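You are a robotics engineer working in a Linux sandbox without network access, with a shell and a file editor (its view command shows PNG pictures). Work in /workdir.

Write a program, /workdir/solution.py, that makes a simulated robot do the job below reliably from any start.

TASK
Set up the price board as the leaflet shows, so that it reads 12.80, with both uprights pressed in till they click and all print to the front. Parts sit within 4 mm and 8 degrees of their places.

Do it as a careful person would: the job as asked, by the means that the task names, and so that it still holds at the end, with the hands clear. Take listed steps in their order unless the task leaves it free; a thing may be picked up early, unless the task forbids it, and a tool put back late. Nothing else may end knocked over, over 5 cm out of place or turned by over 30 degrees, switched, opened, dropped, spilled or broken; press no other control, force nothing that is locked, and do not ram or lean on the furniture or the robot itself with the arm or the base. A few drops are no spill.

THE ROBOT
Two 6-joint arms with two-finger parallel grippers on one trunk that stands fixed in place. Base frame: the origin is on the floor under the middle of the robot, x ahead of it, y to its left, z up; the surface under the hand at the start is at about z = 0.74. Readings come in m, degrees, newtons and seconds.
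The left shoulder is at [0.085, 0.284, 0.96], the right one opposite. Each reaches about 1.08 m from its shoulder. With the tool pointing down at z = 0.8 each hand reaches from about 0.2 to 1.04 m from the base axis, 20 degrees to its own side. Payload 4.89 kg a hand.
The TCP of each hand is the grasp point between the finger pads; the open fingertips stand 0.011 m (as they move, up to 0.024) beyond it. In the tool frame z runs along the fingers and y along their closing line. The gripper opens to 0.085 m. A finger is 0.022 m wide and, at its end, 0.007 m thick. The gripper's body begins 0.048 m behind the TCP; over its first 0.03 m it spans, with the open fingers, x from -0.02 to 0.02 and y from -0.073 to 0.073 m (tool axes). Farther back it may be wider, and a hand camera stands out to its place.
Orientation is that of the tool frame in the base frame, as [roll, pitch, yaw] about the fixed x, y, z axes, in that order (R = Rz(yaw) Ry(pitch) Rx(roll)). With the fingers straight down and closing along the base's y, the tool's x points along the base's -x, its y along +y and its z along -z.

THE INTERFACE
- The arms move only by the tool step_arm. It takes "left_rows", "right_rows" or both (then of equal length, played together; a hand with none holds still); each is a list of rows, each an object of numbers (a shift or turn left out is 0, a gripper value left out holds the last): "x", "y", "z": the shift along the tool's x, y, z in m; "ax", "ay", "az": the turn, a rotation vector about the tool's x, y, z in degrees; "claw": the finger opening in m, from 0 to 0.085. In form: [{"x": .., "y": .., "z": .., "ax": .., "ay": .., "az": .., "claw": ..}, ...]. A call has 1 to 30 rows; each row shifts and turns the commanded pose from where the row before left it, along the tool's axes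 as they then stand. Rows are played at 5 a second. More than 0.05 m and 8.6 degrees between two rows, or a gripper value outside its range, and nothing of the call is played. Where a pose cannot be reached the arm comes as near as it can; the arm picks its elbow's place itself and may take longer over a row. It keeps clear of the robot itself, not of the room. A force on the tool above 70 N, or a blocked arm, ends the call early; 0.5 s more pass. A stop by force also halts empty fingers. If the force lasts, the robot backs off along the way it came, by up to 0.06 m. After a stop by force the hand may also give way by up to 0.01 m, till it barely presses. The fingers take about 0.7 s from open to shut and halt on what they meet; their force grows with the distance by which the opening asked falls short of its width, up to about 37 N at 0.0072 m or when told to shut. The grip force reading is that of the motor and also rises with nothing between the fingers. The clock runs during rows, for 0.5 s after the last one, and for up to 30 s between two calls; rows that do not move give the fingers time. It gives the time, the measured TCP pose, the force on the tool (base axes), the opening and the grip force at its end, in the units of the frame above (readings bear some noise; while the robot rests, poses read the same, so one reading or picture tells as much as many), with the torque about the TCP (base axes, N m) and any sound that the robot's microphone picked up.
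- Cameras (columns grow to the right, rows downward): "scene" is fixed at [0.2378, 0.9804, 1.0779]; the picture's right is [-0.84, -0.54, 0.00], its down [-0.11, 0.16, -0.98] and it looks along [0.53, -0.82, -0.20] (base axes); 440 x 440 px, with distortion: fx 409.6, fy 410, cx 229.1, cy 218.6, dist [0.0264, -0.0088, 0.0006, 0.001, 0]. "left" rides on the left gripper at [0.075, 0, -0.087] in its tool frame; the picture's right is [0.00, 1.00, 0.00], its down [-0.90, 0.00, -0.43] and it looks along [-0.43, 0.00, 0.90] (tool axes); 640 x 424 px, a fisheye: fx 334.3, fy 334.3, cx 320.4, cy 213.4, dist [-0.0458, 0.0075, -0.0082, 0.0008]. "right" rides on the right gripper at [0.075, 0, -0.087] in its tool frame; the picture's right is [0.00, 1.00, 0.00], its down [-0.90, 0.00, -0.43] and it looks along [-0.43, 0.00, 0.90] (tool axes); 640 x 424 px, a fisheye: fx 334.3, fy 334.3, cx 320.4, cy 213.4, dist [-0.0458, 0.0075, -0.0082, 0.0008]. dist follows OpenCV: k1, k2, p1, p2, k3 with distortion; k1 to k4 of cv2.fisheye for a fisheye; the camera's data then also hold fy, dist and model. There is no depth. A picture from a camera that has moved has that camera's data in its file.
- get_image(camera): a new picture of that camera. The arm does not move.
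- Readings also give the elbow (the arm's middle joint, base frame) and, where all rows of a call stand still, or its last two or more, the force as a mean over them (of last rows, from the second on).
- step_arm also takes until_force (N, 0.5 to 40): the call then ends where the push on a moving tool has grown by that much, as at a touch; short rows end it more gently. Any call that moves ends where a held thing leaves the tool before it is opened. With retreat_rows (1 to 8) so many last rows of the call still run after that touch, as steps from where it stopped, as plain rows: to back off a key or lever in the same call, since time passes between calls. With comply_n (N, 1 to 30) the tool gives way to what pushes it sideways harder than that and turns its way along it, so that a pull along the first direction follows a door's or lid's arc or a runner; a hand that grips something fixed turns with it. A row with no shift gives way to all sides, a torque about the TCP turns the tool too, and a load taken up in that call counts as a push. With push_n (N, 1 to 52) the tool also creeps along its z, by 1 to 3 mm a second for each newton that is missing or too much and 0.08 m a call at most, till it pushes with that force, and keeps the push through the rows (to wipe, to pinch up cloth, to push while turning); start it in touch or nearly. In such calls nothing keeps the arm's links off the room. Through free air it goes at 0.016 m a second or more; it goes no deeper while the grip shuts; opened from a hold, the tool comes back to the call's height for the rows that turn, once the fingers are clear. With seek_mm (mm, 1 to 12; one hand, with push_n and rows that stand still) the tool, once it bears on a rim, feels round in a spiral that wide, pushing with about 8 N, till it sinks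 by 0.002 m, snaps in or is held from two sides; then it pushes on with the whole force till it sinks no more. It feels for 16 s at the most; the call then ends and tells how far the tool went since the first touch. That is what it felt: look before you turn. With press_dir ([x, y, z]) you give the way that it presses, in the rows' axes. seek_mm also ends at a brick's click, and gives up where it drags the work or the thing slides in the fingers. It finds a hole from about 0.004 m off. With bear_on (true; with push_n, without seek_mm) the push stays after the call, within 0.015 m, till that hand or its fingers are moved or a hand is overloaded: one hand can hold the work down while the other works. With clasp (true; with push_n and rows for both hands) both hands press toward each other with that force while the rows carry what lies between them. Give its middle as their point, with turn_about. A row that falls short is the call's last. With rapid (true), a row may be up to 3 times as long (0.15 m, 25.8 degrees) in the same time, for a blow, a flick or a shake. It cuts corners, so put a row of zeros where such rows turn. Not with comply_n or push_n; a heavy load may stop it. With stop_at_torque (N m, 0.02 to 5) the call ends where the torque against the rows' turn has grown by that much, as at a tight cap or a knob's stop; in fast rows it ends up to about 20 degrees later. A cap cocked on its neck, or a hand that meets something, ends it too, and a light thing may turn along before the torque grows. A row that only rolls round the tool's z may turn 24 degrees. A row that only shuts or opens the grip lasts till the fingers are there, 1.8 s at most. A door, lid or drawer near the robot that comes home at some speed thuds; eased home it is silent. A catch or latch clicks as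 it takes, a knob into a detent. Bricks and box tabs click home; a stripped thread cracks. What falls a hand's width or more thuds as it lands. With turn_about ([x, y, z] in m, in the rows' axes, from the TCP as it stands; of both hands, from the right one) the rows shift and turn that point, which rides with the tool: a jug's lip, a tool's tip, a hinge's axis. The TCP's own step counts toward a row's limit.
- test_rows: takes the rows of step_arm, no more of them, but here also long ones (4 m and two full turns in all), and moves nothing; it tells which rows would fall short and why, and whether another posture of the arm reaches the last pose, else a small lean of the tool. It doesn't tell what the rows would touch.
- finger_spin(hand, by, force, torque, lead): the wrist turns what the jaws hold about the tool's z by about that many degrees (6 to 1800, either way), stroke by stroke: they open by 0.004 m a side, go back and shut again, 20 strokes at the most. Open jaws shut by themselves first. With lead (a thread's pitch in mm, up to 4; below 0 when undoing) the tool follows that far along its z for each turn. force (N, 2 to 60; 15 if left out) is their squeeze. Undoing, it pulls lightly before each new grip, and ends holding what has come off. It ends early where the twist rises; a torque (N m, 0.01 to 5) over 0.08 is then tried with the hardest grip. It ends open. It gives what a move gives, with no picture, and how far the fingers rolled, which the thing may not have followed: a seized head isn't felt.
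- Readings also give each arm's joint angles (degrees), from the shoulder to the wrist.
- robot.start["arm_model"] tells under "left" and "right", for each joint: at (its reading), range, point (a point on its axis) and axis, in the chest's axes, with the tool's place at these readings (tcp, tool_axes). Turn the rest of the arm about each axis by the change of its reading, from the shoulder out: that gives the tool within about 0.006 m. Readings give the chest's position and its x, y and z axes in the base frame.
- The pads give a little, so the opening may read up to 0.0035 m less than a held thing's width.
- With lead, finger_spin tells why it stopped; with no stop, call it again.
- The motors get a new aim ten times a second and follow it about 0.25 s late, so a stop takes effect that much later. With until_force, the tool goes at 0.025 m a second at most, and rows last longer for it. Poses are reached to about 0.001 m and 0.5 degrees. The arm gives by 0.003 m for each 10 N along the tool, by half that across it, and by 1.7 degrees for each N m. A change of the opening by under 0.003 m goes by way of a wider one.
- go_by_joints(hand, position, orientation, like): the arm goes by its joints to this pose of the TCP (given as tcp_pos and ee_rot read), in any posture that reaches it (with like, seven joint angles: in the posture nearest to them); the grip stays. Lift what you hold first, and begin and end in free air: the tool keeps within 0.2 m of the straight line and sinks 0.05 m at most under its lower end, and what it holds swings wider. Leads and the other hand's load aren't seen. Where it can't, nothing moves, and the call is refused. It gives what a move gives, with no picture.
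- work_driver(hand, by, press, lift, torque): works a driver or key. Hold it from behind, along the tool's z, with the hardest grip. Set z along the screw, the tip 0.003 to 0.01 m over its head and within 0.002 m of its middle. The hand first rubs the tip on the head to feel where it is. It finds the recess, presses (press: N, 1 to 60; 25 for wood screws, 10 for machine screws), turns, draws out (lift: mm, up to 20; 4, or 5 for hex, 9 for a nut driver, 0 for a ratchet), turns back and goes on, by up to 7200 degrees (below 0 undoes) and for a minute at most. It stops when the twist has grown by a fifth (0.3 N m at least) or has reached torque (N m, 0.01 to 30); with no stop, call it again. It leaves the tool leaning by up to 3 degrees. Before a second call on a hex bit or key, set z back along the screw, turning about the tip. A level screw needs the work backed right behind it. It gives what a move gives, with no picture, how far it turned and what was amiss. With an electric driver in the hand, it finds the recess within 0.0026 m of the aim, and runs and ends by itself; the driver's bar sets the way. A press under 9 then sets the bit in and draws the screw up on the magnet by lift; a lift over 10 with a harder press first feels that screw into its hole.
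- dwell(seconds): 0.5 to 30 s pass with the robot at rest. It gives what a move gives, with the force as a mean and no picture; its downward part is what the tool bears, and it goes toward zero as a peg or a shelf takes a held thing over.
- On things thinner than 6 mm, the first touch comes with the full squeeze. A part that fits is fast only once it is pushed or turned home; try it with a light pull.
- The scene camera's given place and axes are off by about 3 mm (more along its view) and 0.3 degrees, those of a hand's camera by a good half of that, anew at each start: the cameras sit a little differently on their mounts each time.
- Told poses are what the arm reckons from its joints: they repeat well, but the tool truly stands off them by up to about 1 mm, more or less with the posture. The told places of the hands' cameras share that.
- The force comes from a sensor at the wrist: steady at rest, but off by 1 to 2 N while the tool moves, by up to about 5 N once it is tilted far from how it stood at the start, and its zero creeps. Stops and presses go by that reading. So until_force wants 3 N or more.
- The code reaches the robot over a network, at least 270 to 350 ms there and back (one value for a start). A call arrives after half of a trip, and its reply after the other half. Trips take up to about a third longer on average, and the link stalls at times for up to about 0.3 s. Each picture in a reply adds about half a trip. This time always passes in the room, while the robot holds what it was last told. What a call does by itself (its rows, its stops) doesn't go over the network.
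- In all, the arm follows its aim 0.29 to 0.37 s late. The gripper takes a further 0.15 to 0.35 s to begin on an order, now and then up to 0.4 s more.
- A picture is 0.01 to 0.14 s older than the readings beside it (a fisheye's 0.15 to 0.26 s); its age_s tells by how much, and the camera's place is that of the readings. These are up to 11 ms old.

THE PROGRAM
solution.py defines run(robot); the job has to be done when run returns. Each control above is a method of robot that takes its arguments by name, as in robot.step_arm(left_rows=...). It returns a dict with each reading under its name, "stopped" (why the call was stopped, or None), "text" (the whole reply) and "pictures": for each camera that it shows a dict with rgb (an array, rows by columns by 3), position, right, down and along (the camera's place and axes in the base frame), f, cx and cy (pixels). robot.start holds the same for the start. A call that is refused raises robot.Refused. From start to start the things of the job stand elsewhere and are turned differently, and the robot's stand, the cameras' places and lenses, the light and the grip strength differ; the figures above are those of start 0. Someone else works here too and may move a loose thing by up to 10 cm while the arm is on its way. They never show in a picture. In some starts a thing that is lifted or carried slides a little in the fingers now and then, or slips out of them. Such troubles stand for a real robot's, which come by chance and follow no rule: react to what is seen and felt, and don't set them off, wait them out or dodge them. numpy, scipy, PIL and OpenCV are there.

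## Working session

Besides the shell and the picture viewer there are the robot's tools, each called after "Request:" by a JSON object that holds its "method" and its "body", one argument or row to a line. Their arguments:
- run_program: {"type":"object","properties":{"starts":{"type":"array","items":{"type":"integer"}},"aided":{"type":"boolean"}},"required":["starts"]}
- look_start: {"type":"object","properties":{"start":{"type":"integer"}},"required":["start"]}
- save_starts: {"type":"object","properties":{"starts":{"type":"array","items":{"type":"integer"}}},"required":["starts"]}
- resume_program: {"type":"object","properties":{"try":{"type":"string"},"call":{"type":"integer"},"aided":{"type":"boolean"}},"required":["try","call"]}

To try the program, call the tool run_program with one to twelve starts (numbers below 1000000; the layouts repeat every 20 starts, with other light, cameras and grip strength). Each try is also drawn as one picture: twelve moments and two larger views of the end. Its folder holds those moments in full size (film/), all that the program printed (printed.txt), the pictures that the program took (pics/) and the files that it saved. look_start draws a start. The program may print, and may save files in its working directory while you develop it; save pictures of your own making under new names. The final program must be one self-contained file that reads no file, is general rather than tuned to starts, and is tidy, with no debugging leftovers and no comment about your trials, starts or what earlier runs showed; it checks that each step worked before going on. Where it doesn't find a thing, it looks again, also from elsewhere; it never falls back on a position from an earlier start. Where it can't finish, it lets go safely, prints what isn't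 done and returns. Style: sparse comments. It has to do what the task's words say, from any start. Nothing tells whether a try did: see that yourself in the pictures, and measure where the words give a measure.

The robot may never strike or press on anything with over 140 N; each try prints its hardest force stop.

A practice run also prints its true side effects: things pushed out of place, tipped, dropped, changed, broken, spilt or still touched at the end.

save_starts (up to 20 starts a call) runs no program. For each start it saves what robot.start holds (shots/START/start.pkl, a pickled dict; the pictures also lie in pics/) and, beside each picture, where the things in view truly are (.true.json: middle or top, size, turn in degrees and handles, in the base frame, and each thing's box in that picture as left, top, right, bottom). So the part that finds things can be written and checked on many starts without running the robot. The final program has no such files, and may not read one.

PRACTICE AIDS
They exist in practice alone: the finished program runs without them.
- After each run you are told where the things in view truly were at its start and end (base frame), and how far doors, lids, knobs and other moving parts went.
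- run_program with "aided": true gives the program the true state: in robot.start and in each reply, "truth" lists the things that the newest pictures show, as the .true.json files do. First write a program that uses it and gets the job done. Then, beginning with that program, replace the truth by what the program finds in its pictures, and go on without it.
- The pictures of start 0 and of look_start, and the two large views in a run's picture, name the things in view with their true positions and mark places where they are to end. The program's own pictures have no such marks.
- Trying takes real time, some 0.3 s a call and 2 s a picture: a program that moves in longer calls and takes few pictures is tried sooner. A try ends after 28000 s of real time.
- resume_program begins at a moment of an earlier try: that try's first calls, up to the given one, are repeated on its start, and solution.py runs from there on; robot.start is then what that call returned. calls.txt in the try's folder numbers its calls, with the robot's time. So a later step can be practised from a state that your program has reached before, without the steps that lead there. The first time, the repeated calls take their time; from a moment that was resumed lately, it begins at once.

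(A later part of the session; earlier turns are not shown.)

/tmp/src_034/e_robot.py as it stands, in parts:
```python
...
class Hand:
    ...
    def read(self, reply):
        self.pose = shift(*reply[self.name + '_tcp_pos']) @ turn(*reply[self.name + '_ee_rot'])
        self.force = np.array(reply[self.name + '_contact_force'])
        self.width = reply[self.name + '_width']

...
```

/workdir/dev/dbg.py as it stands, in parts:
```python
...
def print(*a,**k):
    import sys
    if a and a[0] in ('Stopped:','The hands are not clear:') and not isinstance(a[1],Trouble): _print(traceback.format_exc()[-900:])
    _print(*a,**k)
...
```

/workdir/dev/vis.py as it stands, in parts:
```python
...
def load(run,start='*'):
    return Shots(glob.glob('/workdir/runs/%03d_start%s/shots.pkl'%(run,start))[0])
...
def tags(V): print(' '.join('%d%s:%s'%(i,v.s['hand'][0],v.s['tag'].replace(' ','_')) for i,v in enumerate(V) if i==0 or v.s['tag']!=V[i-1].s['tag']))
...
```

Request:
{"method": "run_program", "body": {
  "starts": [227,228,229,231,232,235,239,222,223,226]
}}

```text
start 227: the program ran to its end; ended at 903 s after 450 calls; force stops 0; side effects: none; picture: runs/036_start227/film.png
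truly, at the start (base frame, m): price board base middle [0.698, 0.023, 0.764], turned 8.0 degrees; figure one tile middle [0.65, 0.219, 0.783], turned -89.0 degrees; figure two tile middle [0.739, 0.286, 0.783], turned -89.0 degrees; figure eight tile middle [0.648, 0.351, 0.783], turned -89.0 degrees; figure zero tile middle [0.738, 0.352, 0.783], turned -89.0 degrees; unit tile middle [0.83, 0.221, 0.783], turned -89.0 degrees; name panel middle [0.816, -0.327, 0.785], turned -88.0 degrees; offer panel middle [0.741, -0.33, 0.768], turned -88.0 degrees; top rail middle [0.702, -0.133, 0.751], turned 10.0 degrees; star flash middle [0.828, 0.287, 0.795], turned -89.0 degrees; grooved upright middle [0.891, -0.274, 0.85], turned -88.0 degrees; grooved upright middle [0.895, -0.374, 0.85], turned -88.0 degrees; figure seven tile middle [0.649, 0.285, 0.783], turned -89.0 degrees; figure four tile middle [0.74, 0.22, 0.783], turned -89.0 degrees; frame rack middle [0.786, -0.328, 0.757], turned -88.0 degrees; figure rack middle [0.759, 0.286, 0.752], turned -89.0 degrees
truly, at the end (base frame, m): price board base middle [0.688, 0.004, 0.764], turned -90.0 degrees; figure one tile middle [0.648, 0.102, 0.789], turned -89.0 degrees; figure two tile middle [0.648, 0.056, 0.789], turned -89.0 degrees; figure eight tile middle [0.649, 0.0, 0.789], turned -90.0 degrees; figure zero tile middle [0.649, -0.046, 0.789], turned -90.0 degrees; unit tile middle [0.648, -0.094, 0.789], turned -90.0 degrees; name panel middle [0.724, 0.005, 0.861], turned -90.0 degrees; offer panel middle [0.724, 0.004, 0.918], turned -90.0 degrees; top rail middle [0.723, 0.005, 0.951], turned 90.0 degrees; star flash middle [0.829, 0.287, 0.795], turned -89.0 degrees; grooved upright middle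 [0.724, -0.108, 0.856], turned -90.0 degrees; grooved upright middle [0.723, 0.116, 0.856], turned -90.0 degrees; figure seven tile middle [0.649, 0.285, 0.783], turned -89.0 degrees; figure four tile middle [0.74, 0.22, 0.783], turned -89.0 degrees; figure rack middle [0.76, 0.286, 0.752], turned -89.0 degrees
again
 877 TROUBLE the figure rack was not found again
 896 TROUBLE the figure rack was not found again
 896 TROUBLE the star is not fitted: the figure rack was not found again
Stopped: the star is not fitted: the figure rack was not found again
Not in place: star
 903 cpu 94

start 228: the program ran to its end; ended at 954 s after 434 calls; force stops 0; side effects: none; picture: runs/036_start228/film.png
truly, at the start (base frame, m): price board base middle [0.802, 0.098, 0.764], turned -82.0 degrees; figure one tile middle [0.684, 0.337, 0.783], turned -98.0 degrees; figure two tile middle [0.782, 0.39, 0.783], turned -98.0 degrees; figure eight tile middle [0.701, 0.468, 0.783], turned -98.0 degrees; figure zero tile middle [0.791, 0.456, 0.783], turned -98.0 degrees; unit tile middle [0.862, 0.313, 0.783], turned -98.0 degrees; name panel middle [0.83, -0.225, 0.785], turned -90.0 degrees; offer panel middle [0.755, -0.225, 0.768], turned -90.0 degrees; top rail middle [0.692, -0.225, 0.759], turned -90.0 degrees; star flash middle [0.871, 0.378, 0.795], turned -98.0 degrees; grooved upright middle [0.907, -0.175, 0.85], turned -90.0 degrees; grooved upright middle [0.907, -0.275, 0.85], turned -90.0 degrees; figure seven tile middle [0.693, 0.402, 0.783], turned -98.0 degrees; figure four tile middle [0.773, 0.325, 0.783], turned -98.0 degrees; figure rack middle [0.802, 0.388, 0.752], turned -98.0 degrees; frame rack middle [0.8, -0.225, 0.757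], turned -90.0 degrees
truly, at the end (base frame, m): price board base middle [0.752, 0.099, 0.764], turned -89.0 degrees; figure one tile middle [0.71, 0.196, 0.789], turned -90.0 degrees; figure two tile middle [0.711, 0.151, 0.789], turned -89.0 degrees; figure eight tile middle [0.712, 0.095, 0.789], turned -89.0 degrees; figure zero tile middle [0.713, 0.048, 0.789], turned -90.0 degrees; unit tile middle [0.714, 0.001, 0.789], turned -90.0 degrees; name panel middle [0.787, 0.1, 0.861], turned -89.0 degrees; offer panel middle [0.786, 0.1, 0.918], turned -89.0 degrees; top rail middle [0.788, 0.101, 0.951], turned -89.0 degrees; star flash middle [0.788, 0.101, 0.99], turned -89.0 degrees; grooved upright middle [0.789, -0.012, 0.856], turned -89.0 degrees; grooved upright middle [0.784, 0.212, 0.856], turned -89.0 degrees; figure seven tile middle [0.692, 0.402, 0.783], turned -98.0 degrees
 923   bring -5 True [0.1 -1.2 0.2 -0.1 0.1 -0.2]
 928   sight #172 ba 0.79/246 st 0.76/19 L0.91  at [-0.1 -1.3 0.5 -0.9 0.3 0.3]
 944 final un 0.93/0.1 ti 0.68/0.5 ti 0.63/0.4 ti 0.79/0.3 ti 0.79/0.7 na 1.00/1.0 of 1.00/1.0 st 0.72/1.7
The price board is set up.
 953 cpu 135

start 229: the program ran to its end; ended at 827 s after 408 calls; force stops 0; side effects: none; picture: runs/036_start229/film.png
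truly, at the start (base frame, m): price board base middle [0.739, 0.023, 0.764], turned 150.0 degrees; figure one tile middle [0.605, 0.261, 0.783], turned -89.0 degrees; figure two tile middle [0.694, 0.329, 0.783], turned -89.0 degrees; figure eight tile middle [0.603, 0.393, 0.783], turned -89.0 degrees; figure zero tile middle [0.693, 0.395, 0.783], turned -89.0 degrees; unit tile middle [0.785, 0.265, 0.783], turned -89.0 degrees; name panel middle [0.764, -0.269, 0.785], turned -89.0 degrees; offer panel middle [0.689, -0.27, 0.768], turned -89.0 degrees; top rail middle [0.626, -0.271, 0.759], turned -89.0 degrees; star flash middle [0.784, 0.331, 0.795], turned -89.0 degrees; grooved upright middle [0.84, -0.218, 0.85], turned -89.0 degrees; grooved upright middle [0.841, -0.318, 0.85], turned -89.0 degrees; figure seven tile middle [0.604, 0.327, 0.783], turned -89.0 degrees; frame rack middle [0.734, -0.269, 0.757], turned -89.0 degrees; figure four tile middle [0.695, 0.263, 0.783], turned -89.0 degrees; figure rack middle [0.714, 0.33, 0.752], turned -89.0 degrees
truly, at the end (base frame, m): price board base middle [0.677, 0.039, 0.764], turned -91.0 degrees; figure one tile middle [0.639, 0.138, 0.789], turned -91.0 degrees; figure two tile middle [0.638, 0.092, 0.789], turned -91.0 degrees; figure eight tile middle [0.637, 0.036, 0.789], turned -92.0 degrees; figure zero tile middle [0.636, -0.01, 0.789], turned -91.0 degrees; unit tile middle [0.634, -0.058, 0.789], turned -91.0 degrees; name panel middle [0.712, 0.038, 0.861], turned -91.0 degrees; offer panel middle [0.712, 0.038, 0.918], turned -91.0 degrees; top rail middle [0.712, 0.039, 0.951], turned -91.0 degrees; star flash middle [0.711, 0.039, 0.99], turned -90.0 degrees; grooved upright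 middle [0.709, -0.074, 0.856], turned -92.0 degrees; grooved upright middle [0.714, 0.15, 0.856], turned -92.0 degrees; figure seven tile middle [0.604, 0.327, 0.783], turned -89.0 degrees; figure four tile middle [0.695, 0.263, 0.783], turned -89.0 degrees; figure rack middle [0.714, 0.33, 0.752], turned -89.0 degrees; frame rack middle [0.734, -0.269, 0.757], turned -89.0 degrees
798   bring -5 True [0.1 -1.3 0.3 -0.3 -0.0 -0.2]
 803   sight #162 ba 0.81/242 st 0.76/19 L0.93  at [-0.3 -0.8 0.3 -0.2 -0.1 0.6]
 818 final un 0.93/0.6 ti 0.82/0.2 ti 0.67/0.3 ti 0.75/0.5 ti 0.82/0.6 na 0.98/0.9 of 1.00/1.2 st 0.72/1.6
The price board is set up.
 827 cpu 93

start 231: the program ran to its end; ended at 755 s after 384 calls; force stops 0; side effects: none; picture: runs/036_start231/film.png
truly, at the start (base frame, m): price board base middle [0.674, -0.015, 0.764], turned -40.0 degrees; figure one tile middle [0.572, 0.225, 0.783], turned -92.0 degrees; figure two tile middle [0.664, 0.287, 0.783], turned -92.0 degrees; figure eight tile middle [0.577, 0.357, 0.783], turned -92.0 degrees; figure zero tile middle [0.667, 0.353, 0.783], turned -92.0 degrees; unit tile middle [0.752, 0.218, 0.783], turned -92.0 degrees; name panel middle [0.765, -0.341, 0.785], turned -82.0 degrees; offer panel middle [0.691, -0.352, 0.768], turned -82.0 degrees; top rail middle [0.528, -0.421, 0.751], turned -94.0 degrees; star flash middle [0.754, 0.284, 0.795], turned -92.0 degrees; grooved upright middle [0.834, -0.28, 0.85], turned -82.0 degrees; grooved upright middle [0.848, -0.379, 0.85], turned -82.0 degrees; figure seven tile middle [0.574, 0.291, 0.783], turned -92.0 degrees; figure four tile middle [0.662, 0.221, 0.783], turned -92.0 degrees; figure rack middle [0.684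, 0.286, 0.752], turned -92.0 degrees; frame rack middle [0.735, -0.345, 0.757], turned -82.0 degrees
truly, at the end (base frame, m): price board base middle [0.675, -0.013, 0.764], turned -88.0 degrees; figure one tile middle [0.632, 0.083, 0.789], turned -88.0 degrees; figure two tile middle [0.634, 0.037, 0.789], turned -89.0 degrees; figure eight tile middle [0.635, -0.018, 0.789], turned -89.0 degrees; figure zero tile middle [0.636, -0.064, 0.789], turned -89.0 degrees; unit tile middle [0.638, -0.113, 0.789], turned -89.0 degrees; name panel middle [0.71, -0.012, 0.861], turned -88.0 degrees; offer panel middle [0.71, -0.012, 0.918], turned -88.0 degrees; top rail middle [0.71, -0.012, 0.951], turned -89.0 degrees; star flash middle [0.71, -0.012, 0.99], turned -90.0 degrees; grooved upright middle [0.713, -0.124, 0.856], turned -88.0 degrees; grooved upright middle [0.707, 0.1, 0.856], turned -89.0 degrees; figure seven tile middle [0.575, 0.291, 0.783], turned -92.0 degrees; figure four tile middle [0.663, 0.221, 0.783], turned -92.0 degrees; figure rack middle [0.685, 0.286, 0.752], turned -92.0 degrees; frame rack middle [0.736, -0.345, 0.757], turned -82.0 degrees
]
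 726   bring -5 True [-0.1 -0.1 0.5 0.1 0.1 -0.3]
 732   sight #157 ba 0.83/239 st 0.76/19 L0.94  at [0.3 -0.7 0.9 0.6 0.5 -0.6]
 747 final un 0.86/0.3 ti 0.86/0.7 ti 0.90/0.9 ti 0.79/0.2 ti 0.82/0.2 na 1.00/1.3 of 1.00/1.8 st 0.69/1.0
The price board is set up.
 755 cpu 93

start 232: the program ran to its end; ended at 827 s after 396 calls; force stops 0; side effects: none; picture: runs/036_start232/film.png
truly, at the start (base frame, m): price board base middle [0.659, -0.029, 0.764], turned 151.0 degrees; figure one tile middle [0.53, 0.234, 0.783], turned -93.0 degrees; figure two tile middle [0.624, 0.295, 0.783], turned -93.0 degrees; figure eight tile middle [0.538, 0.366, 0.783], turned -93.0 degrees; figure zero tile middle [0.628, 0.36, 0.783], turned -93.0 degrees; unit tile middle [0.71, 0.223, 0.783], turned -93.0 degrees; name panel middle [0.705, -0.335, 0.785], turned -86.0 degrees; offer panel middle [0.63, -0.34, 0.768], turned -86.0 degrees; top rail middle [0.567, -0.344, 0.759], turned -86.0 degrees; star flash middle [0.713, 0.289, 0.795], turned -93.0 degrees; grooved upright middle [0.778, -0.28, 0.85], turned -86.0 degrees; grooved upright middle [0.785, -0.38, 0.85], turned -86.0 degrees; figure seven tile middle [0.534, 0.3, 0.783], turned -93.0 degrees; figure four tile middle [0.62, 0.229, 0.783], turned -93.0 degrees; figure rack middle [0.644, 0.293, 0.752], turned -93.0 degrees; frame rack middle [0.675, -0.337, 0.757], turned -86.0 degrees
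truly, at the end (base frame, m): price board base middle [0.661, -0.017, 0.764], turned -91.0 degrees; figure one tile middle [0.623, 0.082, 0.789], turned -91.0 degrees; figure two tile middle [0.622, 0.036, 0.789], turned -91.0 degrees; figure eight tile middle [0.621, -0.02, 0.789], turned -91.0 degrees; figure zero tile middle [0.619, -0.066, 0.789], turned -91.0 degrees; unit tile middle [0.62, -0.114, 0.789], turned -91.0 degrees; name panel middle [0.696, -0.017, 0.861], turned -91.0 degrees; offer panel middle [0.696, -0.017, 0.918], turned -91.0 degrees; top rail middle [0.696, -0.017, 0.951], turned -91.0 degrees; star flash middle [0.698, -0.016, 0.99], turned -91.0 degrees; grooved upright middle [0.695, -0.129, 0.856], turned -91.0 degrees; grooved upright middle [0.698, 0.095, 0.856], turned -91.0 degrees; figure seven tile middle [0.535, 0.3, 0.783], turned -93.0 degrees; figure four tile middle [0.621, 0.229, 0.783], turned -93.0 degrees; figure rack middle [0.645, 0.293, 0.752], turned -93.0 degrees; frame rack middle [0.675, -0.337, 0.757], turned -86.0 degrees

 796   bring -5 True [-0.3 0.1 0.3 0.1 0.0 -0.3]
 802   sight #160 ba 0.87/263 st 0.76/19 L0.91  at [-0.3 -0.2 0.6 -0.9 0.4 -0.3]
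 818 final un 0.89/0.4 ti 0.82/0.7 ti 0.60/0.4 ti 0.71/0.4 ti 0.79/0.4 na 1.00/2.2 of 1.00/2.2 st 0.69/0.8
The price board is set up.
 826 cpu 93

start 235: the program ran to its end; ended at 898 s after 411 calls; force stops 0; side effects: none; picture: runs/036_start235/film.png
truly, at the start (base frame, m): price board base middle [1.002, -0.106, 0.764], turned 164.0 degrees; figure one tile middle [0.68, 0.184, 0.783], turned -89.0 degrees; figure two tile middle [0.769, 0.252, 0.783], turned -89.0 degrees; figure eight tile middle [0.678, 0.316, 0.783], turned -89.0 degrees; figure zero tile middle [0.768, 0.318, 0.783], turned -89.0 degrees; unit tile middle [0.86, 0.188, 0.783], turned -89.0 degrees; name panel middle [0.826, -0.388, 0.785], turned -80.0 degrees; offer panel middle [0.752, -0.401, 0.768], turned -80.0 degrees; top rail middle [0.69, -0.412, 0.759], turned -80.0 degrees; star flash middle [0.859, 0.253, 0.795], turned -89.0 degrees; grooved upright middle [0.893, -0.325, 0.85], turned -80.0 degrees; grooved upright middle [0.91, -0.424, 0.85], turned -80.0 degrees; figure seven tile middle [0.679, 0.25, 0.783], turned -89.0 degrees; figure four tile middle [0.77, 0.186, 0.783], turned -89.0 degrees; figure rack middle [0.789, 0.252, 0.752], turned -89.0 degrees; frame rack middle [0.796, -0.393, 0.757], turned -80.0 degrees
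truly, at the end (base frame, m): price board base middle [0.754, -0.058, 0.764], turned -91.0 degrees; figure one tile middle [0.716, 0.041, 0.789], turned -92.0 degrees; figure two tile middle [0.715, -0.006, 0.789], turned -92.0 degrees; figure eight tile middle [0.714, -0.061, 0.789], turned -92.0 degrees; figure zero tile middle [0.713, -0.107, 0.789], turned -92.0 degrees; unit tile middle [0.712, -0.156, 0.789], turned -92.0 degrees; name panel middle [0.789, -0.06, 0.861], turned -91.0 degrees; offer panel middle [0.788, -0.059, 0.918], turned -91.0 degrees; top rail middle [0.789, -0.058, 0.951], turned 89.0 degrees; star flash middle [0.787, -0.058, 0.99], turned -91.0 degrees; grooved upright middle [0.786, -0.171, 0.856], turned -92.0 degrees; grooved upright middle [0.791, 0.053, 0.856], turned -91.0 degrees; figure seven tile middle [0.68, 0.25, 0.783], turned -89.0 degrees

 867   bring -5 True [-0.4 -0.2 0.8 0.1 0.4 -0.1]
 873   sight #164 ba 0.88/210 st 0.54/14 L0.91  at [-0.3 -1.1 0.6 0.2 0.1 0.8]
 888 final un 0.86/0.3 ti 0.64/0.4 ti 0.63/0.6 ti 0.89/0.5 ti 0.79/0.7 na 0.98/0.6 of 1.00/1.2 st 0.72/2.1
The price board is set up.
 897 cpu 102

start 239: the program ran to its end; ended at 826 s after 393 calls; force stops 0; side effects: none; picture: runs/036_start239/film.png
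truly, at the start (base frame, m): price board base middle [0.743, 0.063, 0.764], turned 2.0 degrees; figure one tile middle [0.635, 0.209, 0.783], turned -84.0 degrees; figure two tile middle [0.718, 0.283, 0.783], turned -84.0 degrees; figure eight tile middle [0.622, 0.34, 0.783], turned -84.0 degrees; figure zero tile middle [0.712, 0.349, 0.783], turned -84.0 degrees; unit tile middle [0.814, 0.226, 0.783], turned -84.0 degrees; name panel middle [0.794, -0.329, 0.785], turned -89.0 degrees; offer panel middle [0.719, -0.331, 0.768], turned -89.0 degrees; top rail middle [0.577, -0.276, 0.751], turned -93.0 degrees; star flash middle [0.807, 0.292, 0.795], turned -84.0 degrees; grooved upright middle [0.87, -0.277, 0.85], turned -89.0 degrees; grooved upright middle [0.872, -0.377, 0.85], turned -89.0 degrees; figure seven tile middle [0.629, 0.274, 0.783], turned -84.0 degrees; figure four tile middle [0.725, 0.217, 0.783], turned -84.0 degrees; figure rack middle [0.738, 0.285, 0.752], turned -84.0 degrees; frame rack middle [0.764, -0.33, 0.757], turned -89.0 degrees
truly, at the end (base frame, m): price board base middle [0.697, -0.007, 0.764], turned -89.0 degrees; figure one tile middle [0.655, 0.09, 0.789], turned -89.0 degrees; figure two tile middle [0.656, 0.044, 0.789], turned -89.0 degrees; figure eight tile middle [0.657, -0.011, 0.789], turned -89.0 degrees; figure zero tile middle [0.658, -0.057, 0.789], turned -90.0 degrees; unit tile middle [0.659, -0.106, 0.789], turned -89.0 degrees; name panel middle [0.732, -0.006, 0.861], turned -89.0 degrees; offer panel middle [0.731, -0.006, 0.918], turned -89.0 degrees; top rail middle [0.733, -0.006, 0.951], turned -89.0 degrees; star flash middle [0.732, -0.005, 0.99], turned -88.0 degrees; grooved upright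 middle [0.734, -0.118, 0.856], turned -89.0 degrees; grooved upright middle [0.729, 0.106, 0.856], turned -89.0 degrees; figure seven tile middle [0.629, 0.274, 0.783], turned -84.0 degrees; figure four tile middle [0.725, 0.218, 0.783], turned -84.0 degrees; figure rack middle [0.738, 0.285, 0.752], turned -84.0 degrees
]
 795   bring -5 False [0.3 -0.3 0.1 0.0 0.1 -0.0]
 801   sight #159 ba 0.84/243 st 0.76/19 L0.91  at [-0.2 0.3 0.3 -0.5 0.2 0.3]
 816 final un 0.89/2.0 ti 0.64/0.9 ti 0.67/0.9 ti 0.74/0.3 ti 0.75/0.6 na 0.93/0.4 of 1.00/1.7 st 0.84/0.7
The price board is set up.
 825 cpu 92

start 222: the program ran to its end; ended at 870 s after 410 calls; force stops 0; side effects: none; picture: runs/036_start222/film.png
truly, at the start (base frame, m): price board base middle [0.855, -0.025, 0.764], turned 173.0 degrees; figure one tile middle [0.687, 0.282, 0.783], turned -87.0 degrees; figure two tile middle [0.773, 0.353, 0.783], turned -87.0 degrees; figure eight tile middle [0.679, 0.414, 0.783], turned -87.0 degrees; figure zero tile middle [0.769, 0.419, 0.783], turned -87.0 degrees; unit tile middle [0.866, 0.292, 0.783], turned -87.0 degrees; name panel middle [0.838, -0.271, 0.785], turned -88.0 degrees; offer panel middle [0.763, -0.273, 0.768], turned -88.0 degrees; top rail middle [0.634, -0.266, 0.751], turned 86.0 degrees; star flash middle [0.862, 0.358, 0.795], turned -87.0 degrees; grooved upright middle [0.914, -0.219, 0.85], turned -88.0 degrees; grooved upright middle [0.916, -0.319, 0.85], turned -88.0 degrees; frame rack middle [0.808, -0.272, 0.757], turned -88.0 degrees; figure seven tile middle [0.683, 0.348, 0.783], turned -87.0 degrees; figure four tile middle [0.777, 0.287, 0.783], turned -87.0 degrees; figure rack middle [0.793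, 0.354, 0.752], turned -87.0 degrees
truly, at the end (base frame, m): price board base middle [0.746, 0.062, 0.764], turned -91.0 degrees; figure one tile middle [0.709, 0.161, 0.789], turned -92.0 degrees; figure two tile middle [0.708, 0.115, 0.789], turned -91.0 degrees; figure eight tile middle [0.706, 0.059, 0.789], turned -91.0 degrees; figure zero tile middle [0.705, 0.013, 0.789], turned -91.0 degrees; unit tile middle [0.704, -0.035, 0.789], turned -92.0 degrees; name panel middle [0.781, 0.061, 0.861], turned -91.0 degrees; offer panel middle [0.781, 0.062, 0.918], turned -91.0 degrees; top rail middle [0.781, 0.061, 0.951], turned 89.0 degrees; star flash middle [0.781, 0.061, 0.99], turned -91.0 degrees; grooved upright middle [0.779, -0.05, 0.856], turned -92.0 degrees; grooved upright middle [0.784, 0.174, 0.856], turned -91.0 degrees; figure seven tile middle [0.683, 0.348, 0.783], turned -87.0 degrees
 840   bring -5 True [-0.6 -0.3 1.2 -0.2 0.8 0.4]
 846   sight #164 ba 0.90/171 st 0.70/19 L0.92  at [-0.5 0.1 0.8 0.9 -0.5 -0.6]
 861 final un 0.86/2.6 ti 0.75/1.2 ti 0.63/0.3 ti 0.79/1.2 ti 0.89/0.7 na 0.98/0.4 of 1.00/1.3 st 0.69/0.3
The price board is set up.
 869 cpu 101

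start 223: the program ran to its end; ended at 789 s after 391 calls; force stops 0; side effects: none; picture: runs/036_start223/film.png
truly, at the start (base frame, m): price board base middle [0.837, 0.035, 0.764], turned -140.0 degrees; figure one tile middle [0.688, 0.255, 0.783], turned -85.0 degrees; figure two tile middle [0.772, 0.328, 0.783], turned -85.0 degrees; figure eight tile middle [0.677, 0.386, 0.783], turned -85.0 degrees; figure zero tile middle [0.767, 0.394, 0.783], turned -85.0 degrees; unit tile middle [0.867, 0.27, 0.783], turned -85.0 degrees; name panel middle [0.851, -0.285, 0.785], turned -82.0 degrees; offer panel middle [0.777, -0.295, 0.768], turned -82.0 degrees; top rail middle [0.714, -0.304, 0.759], turned -82.0 degrees; star flash middle [0.861, 0.335, 0.795], turned -85.0 degrees; grooved upright middle [0.92, -0.225, 0.85], turned -82.0 degrees; grooved upright middle [0.934, -0.324, 0.85], turned -82.0 degrees; figure seven tile middle [0.683, 0.32, 0.783], turned -85.0 degrees; frame rack middle [0.821, -0.289, 0.757], turned -82.0 degrees; figure rack middle [0.792, 0.33, 0.752], turned -85.0 degrees; figure four tile middle [0.778, 0.262, 0.783], turned -85.0 degrees
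truly, at the end (base frame, m): price board base middle [0.748, 0.034, 0.764], turned -92.0 degrees; figure one tile middle [0.71, 0.132, 0.789], turned -91.0 degrees; figure two tile middle [0.709, 0.087, 0.789], turned -92.0 degrees; figure eight tile middle [0.707, 0.031, 0.789], turned -91.0 degrees; figure zero tile middle [0.706, -0.015, 0.789], turned -92.0 degrees; unit tile middle [0.705, -0.063, 0.789], turned -91.0 degrees; name panel middle [0.782, 0.032, 0.861], turned -91.0 degrees; offer panel middle [0.782, 0.032, 0.918], turned -92.0 degrees; top rail middle [0.783, 0.033, 0.951], turned -92.0 degrees; star flash middle [0.782, 0.033, 0.99], turned -90.0 degrees; grooved upright middle [0.78, -0.079, 0.856], turned -92.0 degrees; grooved upright middle [0.786, 0.145, 0.856], turned -91.0 degrees; figure seven tile middle [0.682, 0.32, 0.783], turned -85.0 degrees
0.6]
 760   bring -5 True [0.2 -0.5 0.4 -0.1 0.2 0.1]
 765   sight #157 ba 0.82/234 st 0.72/18 L0.93  at [0.0 0.3 0.4 0.1 0.0 0.7]
 780 final un 0.79/1.2 ti 0.64/0.8 ti 0.60/0.7 ti 0.75/0.5 ti 0.79/0.3 na 0.83/3.0 of 1.00/2.2 st 0.75/1.3
The price board is set up.
 788 cpu 91

start 226: the program ran to its end; ended at 915 s after 444 calls; force stops 0; side effects: none; picture: runs/036_start226/film.png
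truly, at the start (base frame, m): price board base middle [0.99, -0.069, 0.764], turned -10.0 degrees; figure one tile middle [0.687, 0.206, 0.783], turned -80.0 degrees; figure two tile middle [0.765, 0.286, 0.783], turned -80.0 degrees; figure eight tile middle [0.665, 0.336, 0.783], turned -80.0 degrees; figure zero tile middle [0.753, 0.351, 0.783], turned -80.0 degrees; unit tile middle [0.864, 0.236, 0.783], turned -80.0 degrees; name panel middle [0.83, -0.325, 0.785], turned -90.0 degrees; offer panel middle [0.755, -0.325, 0.768], turned -90.0 degrees; top rail middle [0.658, 0.015, 0.751], turned -69.0 degrees; star flash middle [0.853, 0.301, 0.795], turned -80.0 degrees; grooved upright middle [0.907, -0.275, 0.85], turned -90.0 degrees; grooved upright middle [0.907, -0.375, 0.85], turned -90.0 degrees; figure seven tile middle [0.676, 0.271, 0.783], turned -80.0 degrees; frame rack middle [0.8, -0.325, 0.757], turned -90.0 degrees; figure four tile middle [0.776, 0.221, 0.783], turned -80.0 degrees; figure rack middle [0.784, 0.29, 0.752], turned -80.0 degrees
truly, at the end (base frame, m): price board base middle [0.764, -0.009, 0.764], turned -88.0 degrees; figure one tile middle [0.721, 0.089, 0.789], turned -89.0 degrees; figure two tile middle [0.723, 0.043, 0.789], turned -89.0 degrees; figure eight tile middle [0.724, -0.014, 0.789], turned -89.0 degrees; figure zero tile middle [0.725, -0.059, 0.789], turned -89.0 degrees; unit tile middle [0.727, -0.107, 0.789], turned -89.0 degrees; name panel middle [0.799, -0.007, 0.861], turned -88.0 degrees; offer panel middle [0.799, -0.007, 0.918], turned -88.0 degrees; top rail middle [0.8, -0.007, 0.951], turned -88.0 degrees; star flash middle [0.801, -0.007, 0.99], turned -88.0 degrees; grooved upright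 middle [0.802, -0.12, 0.856], turned -89.0 degrees; grooved upright middle [0.796, 0.104, 0.856], turned -89.0 degrees; figure seven tile middle [0.677, 0.271, 0.783], turned -80.0 degrees
 886   bring -5 True [0.6 -1.5 0.6 -0.3 -0.2 -0.1]
 891   sight #173 ba 0.81/231 st 0.79/19 L0.91  at [0.4 -1.6 0.4 -1.2 0.3 0.1]
 906 final un 0.86/1.1 ti 0.82/0.5 ti 0.70/0.3 ti 0.89/0.5 ti 0.79/0.8 na 1.00/1.1 of 1.00/1.4 st 0.69/1.4
The price board is set up.
 915 cpu 106
```

```bash
cd /workdir; export OMP_NUM_THREADS=1 OPENBLAS_NUM_THREADS=1; ./ev.sh 036 14 | cut -c1-160; cat > /tmp/q.py <<'E'
exec(open('/workdir/dev/vis.py').read())
V=load(36,227); tags(V[140:]); print(len(V))
E
python /tmp/q.py; grep -n -B2 -A12 "FIGURE_RACK_PATTERN" src/d_search.py; sed -n '/def figure_rack_shape/,/^$/p' src/b_shapes.py
```

```text
== 222
 109 sight #18 ba 0.88/271 un 0.80/47 L0.80 MOVED [-0.0 -0.8 -4.1 -0.5 -0.4 0.2] at [0.0 -1.5 60.7 -0.6 -0.7 0.3]
 196 sight #37 ba 0.81/240 ti 0.77/37 L0.93 MOVED [0.3 -0.2 -0.3 2.0 -0.3 0.3] at [0.1 -0.2 0.8 1.8 0.2 0.3]
 250 sight #48 ba 0.76/216 ti 0.75/27 L-1.00 MOVED [-1.0 -0.2 1.1 0.1 2.0 0.1] at [-1.0 0.0 8.2 -0.0 2.2 -0.0]
 301 sight #57 ba 0.78/232 ti 0.80/47 L0.90 MOVED [0.3 -0.8 -6.0 -0.3 -0.3 0.1] at [1.2 -1.0 57.4 -0.8 -0.2 0.4]
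 429 sight #83 ba 0.96/131 up 0.95/37 L-1.00 MOVED [2.5 -1.5 2.5 -0.0 -0.9 -0.1] at [2.0 -1.2 151.1 -0.4 -0.9 -0.0]
 498 sight #96 ba 0.86/187 up 0.95/56 L-1.00 MOVED [0.0 0.6 -39.4 0.5 -0.0 -0.0] at [-1.3 2.1 108.1 0.7 -0.1 -0.0]
 525 sight #104 ba 0.84/218 up 0.95/105 L0.93 MOVED [0.0 -1.4 2.2 -0.6 -0.1 0.6] at [-0.3 -0.6 2.7 -0.2 -0.0 0.7]
 566 sight #111 ba 0.78/174 na 0.80/52 L0.90 MOVED [0.1 0.2 -7.1 -0.1 0.4 0.2] at [0.6 0.8 170.6 0.2 -0.0 -0.0]
 650 sight #126 ba 0.80/138 of 0.83/55 L0.76 MOVED [3.4 0.5 -2.4 0.1 -0.0 -0.0] at [4.0 -0.2 99.5 0.6 -0.4 -0.3]
 782 sight #154 ba 0.83/248 st 0.71/20 L0.92 MOVED [2.7 -1.8 -32.1 -0.0 -7.5 0.2] at [4.9 -0.8 38.8 0.4 -7.7 0.6]
 803 meet 16 1 [(array([903.3, -135.9, 973.5]), array([0.4, -0.4, -0.8])), (array([903.2, -198.8, 1000.9]), array([0.2, 0.4, -0.9]))] 0s
 803 held #156 st 0.53/17 L-1.00 [-0.9 2.0 0.4 0.7 0.4 0.4]
 861 final un 0.86/2.6 ti 0.75/1.2 ti 0.63/0.3 ti 0.79/1.2 ti 0.89/0.7 na 0.98/0.4 of 1.00/1.3 st 0.69/0.3
The price board is set up.
== 223
 115 sight #23 ba 0.86/245 un 0.79/38 L0.92 MOVED [0.1 0.2 -0.1 2.6 -0.2 0.6] at [-0.3 0.2 0.8 2.2 0.3 0.7]
 357 bring -5 False [-0.1 0.1 -0.6 -0.1 0.4 0.1]
 470 sight #95 ba 0.82/189 up 0.90/37 L-1.00 MOVED [-0.7 -2.3 1.0 -0.5 0.6 -0.0] at [-1.9 -1.3 147.7 -0.2 0.2 -0.2]
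 478 sight #97 ba 0.82/176 up 0.95/63 L-1.00 MOVED [-0.2 -0.7 2.2 0.2 0.1 0.1] at [1.0 -0.8 40.6 -0.1 0.3 -0.1]
 570 sight #116 ba 0.76/171 na 0.87/104 L0.89 MOVED [0.0 2.2 0.4 2.4 0.2 0.1] at [1.1 2.4 2.2 2.2 0.1 0.1]
 685 sight #138 ba 0.73/121 to 0.98/88 L0.80 MOVED [-1.0 0.2 2.5 -0.6 0.1 0.1] at [-1.3 1.1 63.3 -0.5 -0.2 -0.3]
 780 final un 0.79/1.2 ti 0.64/0.8 ti 0.60/0.7 ti 0.75/0.5 ti 0.79/0.3 na 0.83/3.0 of 1.00/2.2 st 0.75/1.3
The price board is set up.
 788 cpu 91
== 226
 5 CLEAR RAIL ()
 57 rail at [4.5 -111.8 8.2]
 348 sight #68 ba 0.74/218 ti 0.65/24 L-1.00 MOVED [-1.4 -0.1 -0.1 -0.2 2.5 0.2] at [-1.2 -0.3 6.8 -0.3 2.2 0.3]
 407 sight #81 ba 0.52/116 ti 0.70/23 L-1.00 MOVED [-0.4 0.1 -2.1 0.0 0.3 0.0] at [-0.7 0.1 4.3 -0.1 0.4 0.1]
 456 sight #90 ba 0.84/113 up 0.92/35 L-1.00 MOVED [0.4 -2.7 2.9 -0.5 -0.1 -0.0] at [-0.6 -1.6 150.0 -0.4 -0.3 0.1]
 465 sight #92 ba 0.85/135 up 0.90/56 L-1.00 MOVED [0.5 -1.5 3.0 0.2 0.1 0.0] at [1.4 -2.8 41.8 0.1 0.1 0.0]
 525 sight #105 ba 0.83/185 up 0.95/36 L-1.00 MOVED [0.7 -2.8 2.9 -0.5 0.1 -0.1] at [-1.2 -4.1 151.0 -0.1 0.6 -0.0]
 533 sight #107 ba 0.80/150 up 0.94/60 L-1.00 MOVED [-0.0 0.2 2.4 0.4 0.1 0.2] at [0.8 1.3 39.7 0.5 -0.3 0.2]
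 592 sight #118 ba 0.78/190 na 0.91/58 L0.86 MOVED [-0.5 0.1 2.6 0.1 0.9 -0.0] at [-0.1 0.7 180.2 0.1 1.0 -0.2]
 617 meet 30 6 [(array([642.9, 11.8, 947.9]), array([0.3, -1. , -0.1])), (array([667.7, -106.6, 957.8]), array([-0.2, 1. , -0.1]))] 1s
 617 held #120 na 0.95/78 L-1.00 [0.2 -0.9 -0.2 -0.3 -0.6 0.3]
 644 meet 16 0 [(array([723.2, -49.1, 1013.3]), array([0.2, -0.8, -0.6])), (array([731.2, -169.9, 974.1]), array([-0.1, 0.9, 0.4]))] 1s
 644 held #122 na 0.90/87 L-1.00 [-0.8 -0.1 0.9 -0.2 0.2 0.0]
 743 sight #139 ba 0.72/161 of 0.76/48 L0.78 MOVED [0.6 -0.1 2.5 0.1 -0.2 -0.0] at [-0.5 -1.3 106.9 0.3 -0.1 0.4]
== 227
 5 CLEAR RAIL ()
 58 rail at [0.6 -108.4 7.3]
 172 bring -5 False [0.0 0.4 -0.3 0.2 -0.1 -0.2]
 178 sight #31 ba 0.84/245 un 0.75/36 L0.83 MOVED [-0.1 -0.0 0.5 2.8 -0.0 0.8] at [0.2 0.2 0.5 2.9 -0.1 0.6]
 227 sight #39 ba 0.84/248 ti 0.69/37 L-1.00 MOVED [1.0 -0.1 2.6 -0.3 -0.1 0.4] at [1.0 1.1 65.4 -0.3 0.1 0.2]
 357 sight #66 ba 0.77/225 ti 0.70/40 L-1.00 MOVED [0.1 -0.1 2.4 -0.0 0.5 -0.3] at [0.5 1.1 65.7 -0.0 0.3 -0.1]
 426 sight #80 ba 0.73/174 ti 0.77/44 L-1.00 MOVED [-2.1 -0.1 1.7 0.0 0.8 -0.3] at [-1.3 0.6 66.3 -0.1 0.8 -0.2]
 447 sight #86 ba 0.59/149 ti 0.67/30 L0.77 MOVED [0.2 -0.2 -2.8 -0.4 -0.3 0.1] at [-0.4 -0.4 -2.3 -0.3 0.3 0.2]
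 488 sight #93 ba 0.87/117 up 0.83/29 L-1.00 MOVED [-0.8 -2.0 3.3 -0.3 0.3 -0.0] at [-1.4 -1.4 153.0 -0.7 0.2 0.1]
 496 sight #95 ba 0.88/151 up 0.89/55 L-1.00 MOVED [0.3 -0.8 2.6 0.1 -0.1 0.1] at [0.8 -1.9 41.2 -0.0 -0.2 -0.3]
 557 sight #108 ba 0.82/180 up 0.81/30 L-1.00 MOVED [0.6 -4.2 4.3 -1.5 -0.1 -0.0] at [-1.9 -2.3 151.3 -1.3 0.1 -0.1]
 565 sight #110 ba 0.81/152 up 0.95/58 L-1.00 MOVED [-0.6 -0.1 2.2 1.2 0.1 0.2] at [0.8 -0.6 40.4 0.9 -0.0 0.1]
 619 sight #121 ba 0.75/182 na 0.78/46 L0.81 MOVED [-1.4 -0.8 2.5 -0.1 -0.2 -0.1] at [-3.2 0.5 181.4 0.1 -0.4 0.1]
 696 sight #136 ba 0.72/163 of 0.72/43 L0.83 MOVED [0.4 -0.6 4.0 0.0 -0.3 -0.1] at [-2.0 -1.0 107.1 0.8 -0.3 0.0]
== 228
 106 sight #19 ba 0.88/267 un 0.94/51 L0.83 MOVED [-0.4 0.2 -3.0 -0.2 -0.5 0.4] at [0.7 0.1 61.1 -0.3 -0.5 0.3]
 111 sight #21 ba 0.88/264 un 0.83/43 L0.80 MOVED [0.5 -0.1 -2.9 -0.1 -0.4 0.2] at [0.5 -0.9 27.5 -0.0 -0.6 0.5]
 172 sight #32 ba 0.84/249 ti 0.76/42 L0.90 MOVED [0.2 0.5 -3.8 -0.1 -1.3 0.6] at [0.8 0.2 59.5 -0.6 -1.6 0.4]
 300 sight #58 ba 0.78/226 ti 0.74/40 L0.90 MOVED [-0.4 0.5 -4.5 -0.2 -0.6 0.3] at [0.8 1.8 58.7 -0.3 -0.8 0.2]
 364 sight #71 ba 0.76/177 ti 0.84/46 L-1.00 MOVED [-2.2 0.8 0.0 -0.1 -0.1 0.5] at [-1.0 1.8 63.5 -0.2 -0.1 1.1]
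 386 sight #77 ba 0.65/167 ti 0.81/35 L0.86 MOVED [0.0 -0.1 -2.5 0.4 -0.0 -0.4] at [-0.0 0.4 -1.9 0.4 0.1 -0.5]
 428 sight #84 ba 0.90/125 up 0.97/36 L-1.00 MOVED [0.4 -2.6 0.7 -0.6 -0.1 0.0] at [0.9 -3.1 147.9 -0.9 -0.1 0.6]
 447 bring -5 False [-0.2 -0.0 0.9 0.0 0.0 0.1]
 496 sight #97 ba 0.86/201 up 0.96/52 L-1.00 MOVED [2.8 -4.3 -32.0 -4.4 -0.9 -0.0] at [2.6 -6.5 114.3 -4.6 -1.0 0.4]
 514 bring -5 False [-0.3 0.7 1.0 0.4 0.0 0.2]
 645 !! heard: thud | stopped in row 13 (right hand): the held thing left the tool [[648.0, 126.0, 1040.0, 85.1], [779.0, 22.0, 1024.0, 0.0]]
 645 TROUBLE a part slipped out of the right hand
 682 pin #129 of 0.74/174 region 2.34 2.32 [782.3 -128.1 755.4]
 704 pin #132 of 0.76/178 region 2.37 2.33 [782.4 -128.1 755.4]
== 229
 447 sight #87 ba 0.93/126 up 0.89/33 L-1.00 MOVED [1.0 -2.9 2.1 -0.2 -0.3 -0.0] at [1.3 -3.0 150.2 0.1 -0.7 0.1]
 456 sight #89 ba 0.93/147 up 0.92/56 L-1.00 MOVED [0.0 -0.2 2.4 0.4 0.1 -0.1] at [0.7 -1.1 40.3 0.6 -0.2 0.1]
 513 sight #100 ba 0.86/198 up 0.94/34 L-1.00 MOVED [0.3 -3.0 4.2 -0.6 0.0 -0.0] at [0.4 -5.9 150.2 -0.1 -0.3 0.3]
 576 sight #113 ba 0.85/208 na 0.88/69 L0.91 MOVED [5.2 -0.7 -0.3 -0.4 0.1 0.0] at [5.1 -0.1 178.3 -0.6 0.3 0.1]
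 723 sight #143 ba 0.79/137 to 0.99/89 L0.80 MOVED [-0.1 -0.1 2.5 -0.7 0.4 -0.1] at [-1.2 0.5 62.0 -0.5 0.4 -0.3]
 818 final un 0.93/0.6 ti 0.82/0.2 ti 0.67/0.3 ti 0.75/0.5 ti 0.82/0.6 na 0.98/0.9 of 1.00/1.2 st 0.72/1.6
The price board is set up.
 827 cpu 93
== 231
 376 sight #80 ba 0.78/105 up 0.89/34 L-1.00 MOVED [1.1 -2.5 1.7 -0.1 -0.6 -0.0] at [0.8 -0.7 150.3 0.1 -0.8 -0.1]
 384 sight #82 ba 0.80/141 up 0.92/58 L-1.00 MOVED [0.2 -0.2 2.1 -0.3 -0.1 -0.1] at [-0.2 1.0 39.9 -0.6 0.2 -0.1]
 440 sight #93 ba 0.83/177 up 0.97/37 L-1.00 MOVED [0.2 -2.6 2.1 -0.4 -0.2 -0.0] at [-0.2 -0.9 149.4 -0.2 -0.3 0.3]
 448 sight #95 ba 0.83/167 up 0.97/61 L-1.00 MOVED [0.1 -0.7 2.3 0.1 0.0 0.1] at [-0.2 -0.2 41.5 -0.1 -0.2 -0.1]
 651 sight #138 ba 0.82/159 to 0.91/80 L0.00 MOVED [-98.1 -0.3 0.6 -1.3 -0.2 0.3] at [-99.9 1.4 60.6 -0.5 -0.6 0.1]
 747 final un 0.86/0.3 ti 0.86/0.7 ti 0.90/0.9 ti 0.79/0.2 ti 0.82/0.2 na 1.00/1.3 of 1.00/1.8 st 0.69/1.0
The price board is set up.
 755 cpu 93
== 232
 194 sight #37 ba 0.79/238 ti 0.73/35 L0.92 MOVED [0.4 -0.4 -0.2 2.4 0.0 -0.2] at [0.1 -0.1 0.7 2.5 0.1 -0.2]
 428 sight #83 ba 0.78/105 up 0.95/36 L-1.00 MOVED [-0.3 -2.2 1.4 -0.1 0.1 0.0] at [-1.1 -1.4 151.6 -0.2 -0.2 -0.1]
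 500 sight #98 ba 0.83/181 up 0.90/35 L-1.00 MOVED [-1.2 -2.1 1.1 -1.0 0.5 0.1] at [-2.7 -3.5 147.6 -0.7 0.3 0.2]
 779 sight #154 ba 0.88/250 st 0.68/25 L0.86 MOVED [2.5 0.2 0.3 1.0 0.5 0.5] at [3.3 0.7 69.8 1.3 1.2 0.2]
 818 final un 0.89/0.4 ti 0.82/0.7 ti 0.60/0.4 ti 0.71/0.4 ti 0.79/0.4 na 1.00/2.2 of 1.00/2.2 st 0.69/0.8
The price board is set up.
 826 cpu 93
== 235
 122 bring -5 False [0.2 0.2 -0.1 -0.1 0.3 -0.1]
 382 sight #73 ba 0.55/117 ti 0.74/26 L-1.00 MOVED [-2.2 0.2 -1.8 0.1 2.2 -0.1] at [-1.8 0.0 5.4 0.0 2.3 0.1]
 436 sight #82 ba 0.90/125 up 0.97/37 L-1.00 MOVED [-0.0 -2.2 1.9 -0.3 0.1 -0.0] at [-0.3 -3.7 150.9 -1.0 -0.0 -0.2]
 445 sight #84 ba 0.88/136 up 0.97/64 L-1.00 MOVED [0.1 -0.7 2.5 -0.2 0.0 -0.1] at [-0.4 -1.6 40.6 -0.2 0.3 -0.1]
 506 sight #95 ba 0.85/195 up 0.92/35 L-1.00 MOVED [-0.1 -1.6 2.3 -0.1 0.1 -0.0] at [-1.3 -1.8 148.8 -0.3 0.2 -0.2]
 514 sight #97 ba 0.85/158 up 0.98/60 L-1.00 MOVED [-0.0 -1.0 2.4 -0.1 0.0 -0.1] at [-1.0 -2.6 40.2 -0.4 0.3 -0.2]
 828 meet 7 0 [(array([929.1, -35.1, 991.3]), array([0.2, -0.6, -0.8])), (array([909.5, -105.8, 1042.9]), array([0.3, 0.4, -0.9]))] 0s
 828 held #156 st 0.76/31 L-1.00 [0.9 0.0 1.1 -0.0 -3.5 0.0]
 888 final un 0.86/0.3 ti 0.64/0.4 ti 0.63/0.6 ti 0.89/0.5 ti 0.79/0.7 na 0.98/0.6 of 1.00/1.2 st 0.72/2.1
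The price board is set up.
 897 cpu 102
== 239
 184 bring -5 False [-0.6 0.1 0.1 -0.3 0.3 -0.1]
 296 sight #56 ba 0.74/211 ti 0.68/36 L0.90 MOVED [1.9 0.4 -25.0 -0.2 -0.6 0.5] at [0.6 2.3 38.5 -0.3 0.1 0.3]
 371 sight #73 ba 0.64/141 ti 0.68/27 L-1.00 MOVED [-1.5 0.1 -2.2 0.1 1.9 0.2] at [-1.4 -0.0 5.2 0.2 1.9 0.2]
 423 sight #82 ba 0.94/131 up 0.92/33 L-1.00 MOVED [1.1 -2.9 3.2 -1.1 -0.5 -0.0] at [2.3 -4.4 151.3 -1.2 -0.9 0.2]
 492 sight #95 ba 0.87/202 up 0.97/36 L-1.00 MOVED [0.8 -2.3 2.4 -0.7 -0.3 -0.0] at [0.4 -5.5 148.7 -0.5 -0.8 0.2]
 501 sight #97 ba 0.86/163 up 0.97/59 L-1.00 MOVED [0.0 -0.5 2.0 0.3 0.1 -0.0] at [1.1 -0.7 40.2 0.2 0.3 0.3]
 778 sight #153 ba 0.82/239 st 0.71/27 L0.88 MOVED [1.7 -0.5 -5.1 -1.3 -2.7 -0.6] at [2.6 -1.3 65.5 -1.3 -2.8 -0.8]
 784 sight #155 ba 0.79/220 st 0.76/25 L0.89 MOVED [-0.2 -0.0 -0.3 -0.3 2.3 -0.1] at [-0.6 0.0 27.6 -0.2 2.3 0.1]
 795 bring -5 False [0.3 -0.3 0.1 0.0 0.1 -0.0]
 816 final un 0.89/2.0 ti 0.64/0.9 ti 0.67/0.9 ti 0.74/0.3 ti 0.75/0.6 na 0.93/0.4 of 1.00/1.7 st 0.84/0.7
The price board is set up.
 825 cpu 92
0l:sight_offer_panel 6l:ref_top_rail 11l:sight_top_rail 19l:ref_star
188
95-FRAME_RACK_PATTERN = [('blue', 2, 8, frame_points(134, 139)), ('blue', -2, 8, frame_points(148, 153)),
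96-                      ('blue', 1, 8, lattice(np.linspace(-100, 100, 5), (-75, -15, 70)))]
97:FIGURE_RACK_PATTERN = [('yellow', 1, z, [(x + dx, y) for x, y in RACK_PLACES[:6] for dx in (-16, 16)])
98-                       for z in (30, 45, 60, 73)]
99:FIGURE_RACK_PATTERN += [('yellow', -0.5, 73, [(x + dx, y + 16) for x, y in RACK_PLACES[:6] for dx in (-12, 12)]),
100-                        ('orange', 0.7, 45, lattice((-12, 12), (70,))), ('orange', 0.3, 90, lattice((-8, 8), (70,)))]
101-RAIL_PATTERN = [('dark', 3, 24, lattice(np.linspace(-122, 122, 15), (-7, 7))),
102-                ('dark', -2, 24, lattice(np.linspace(-120, 120, 9), (-34, 34))),
103-                ('dark', -0.6, 24, lattice((-144, 144), (-4, 4)))]
def figure_rack_shape():
    s = Shape().rect(span(0, 220), span(0, 280), 8).solid(span(0, 216), span(0, 276), (0, 6))
    for x, y in RACK_PLACES[1::3]:
        s.box(span(x, 188), span(y, 17), (8, 24), foot=False)
    return s
```

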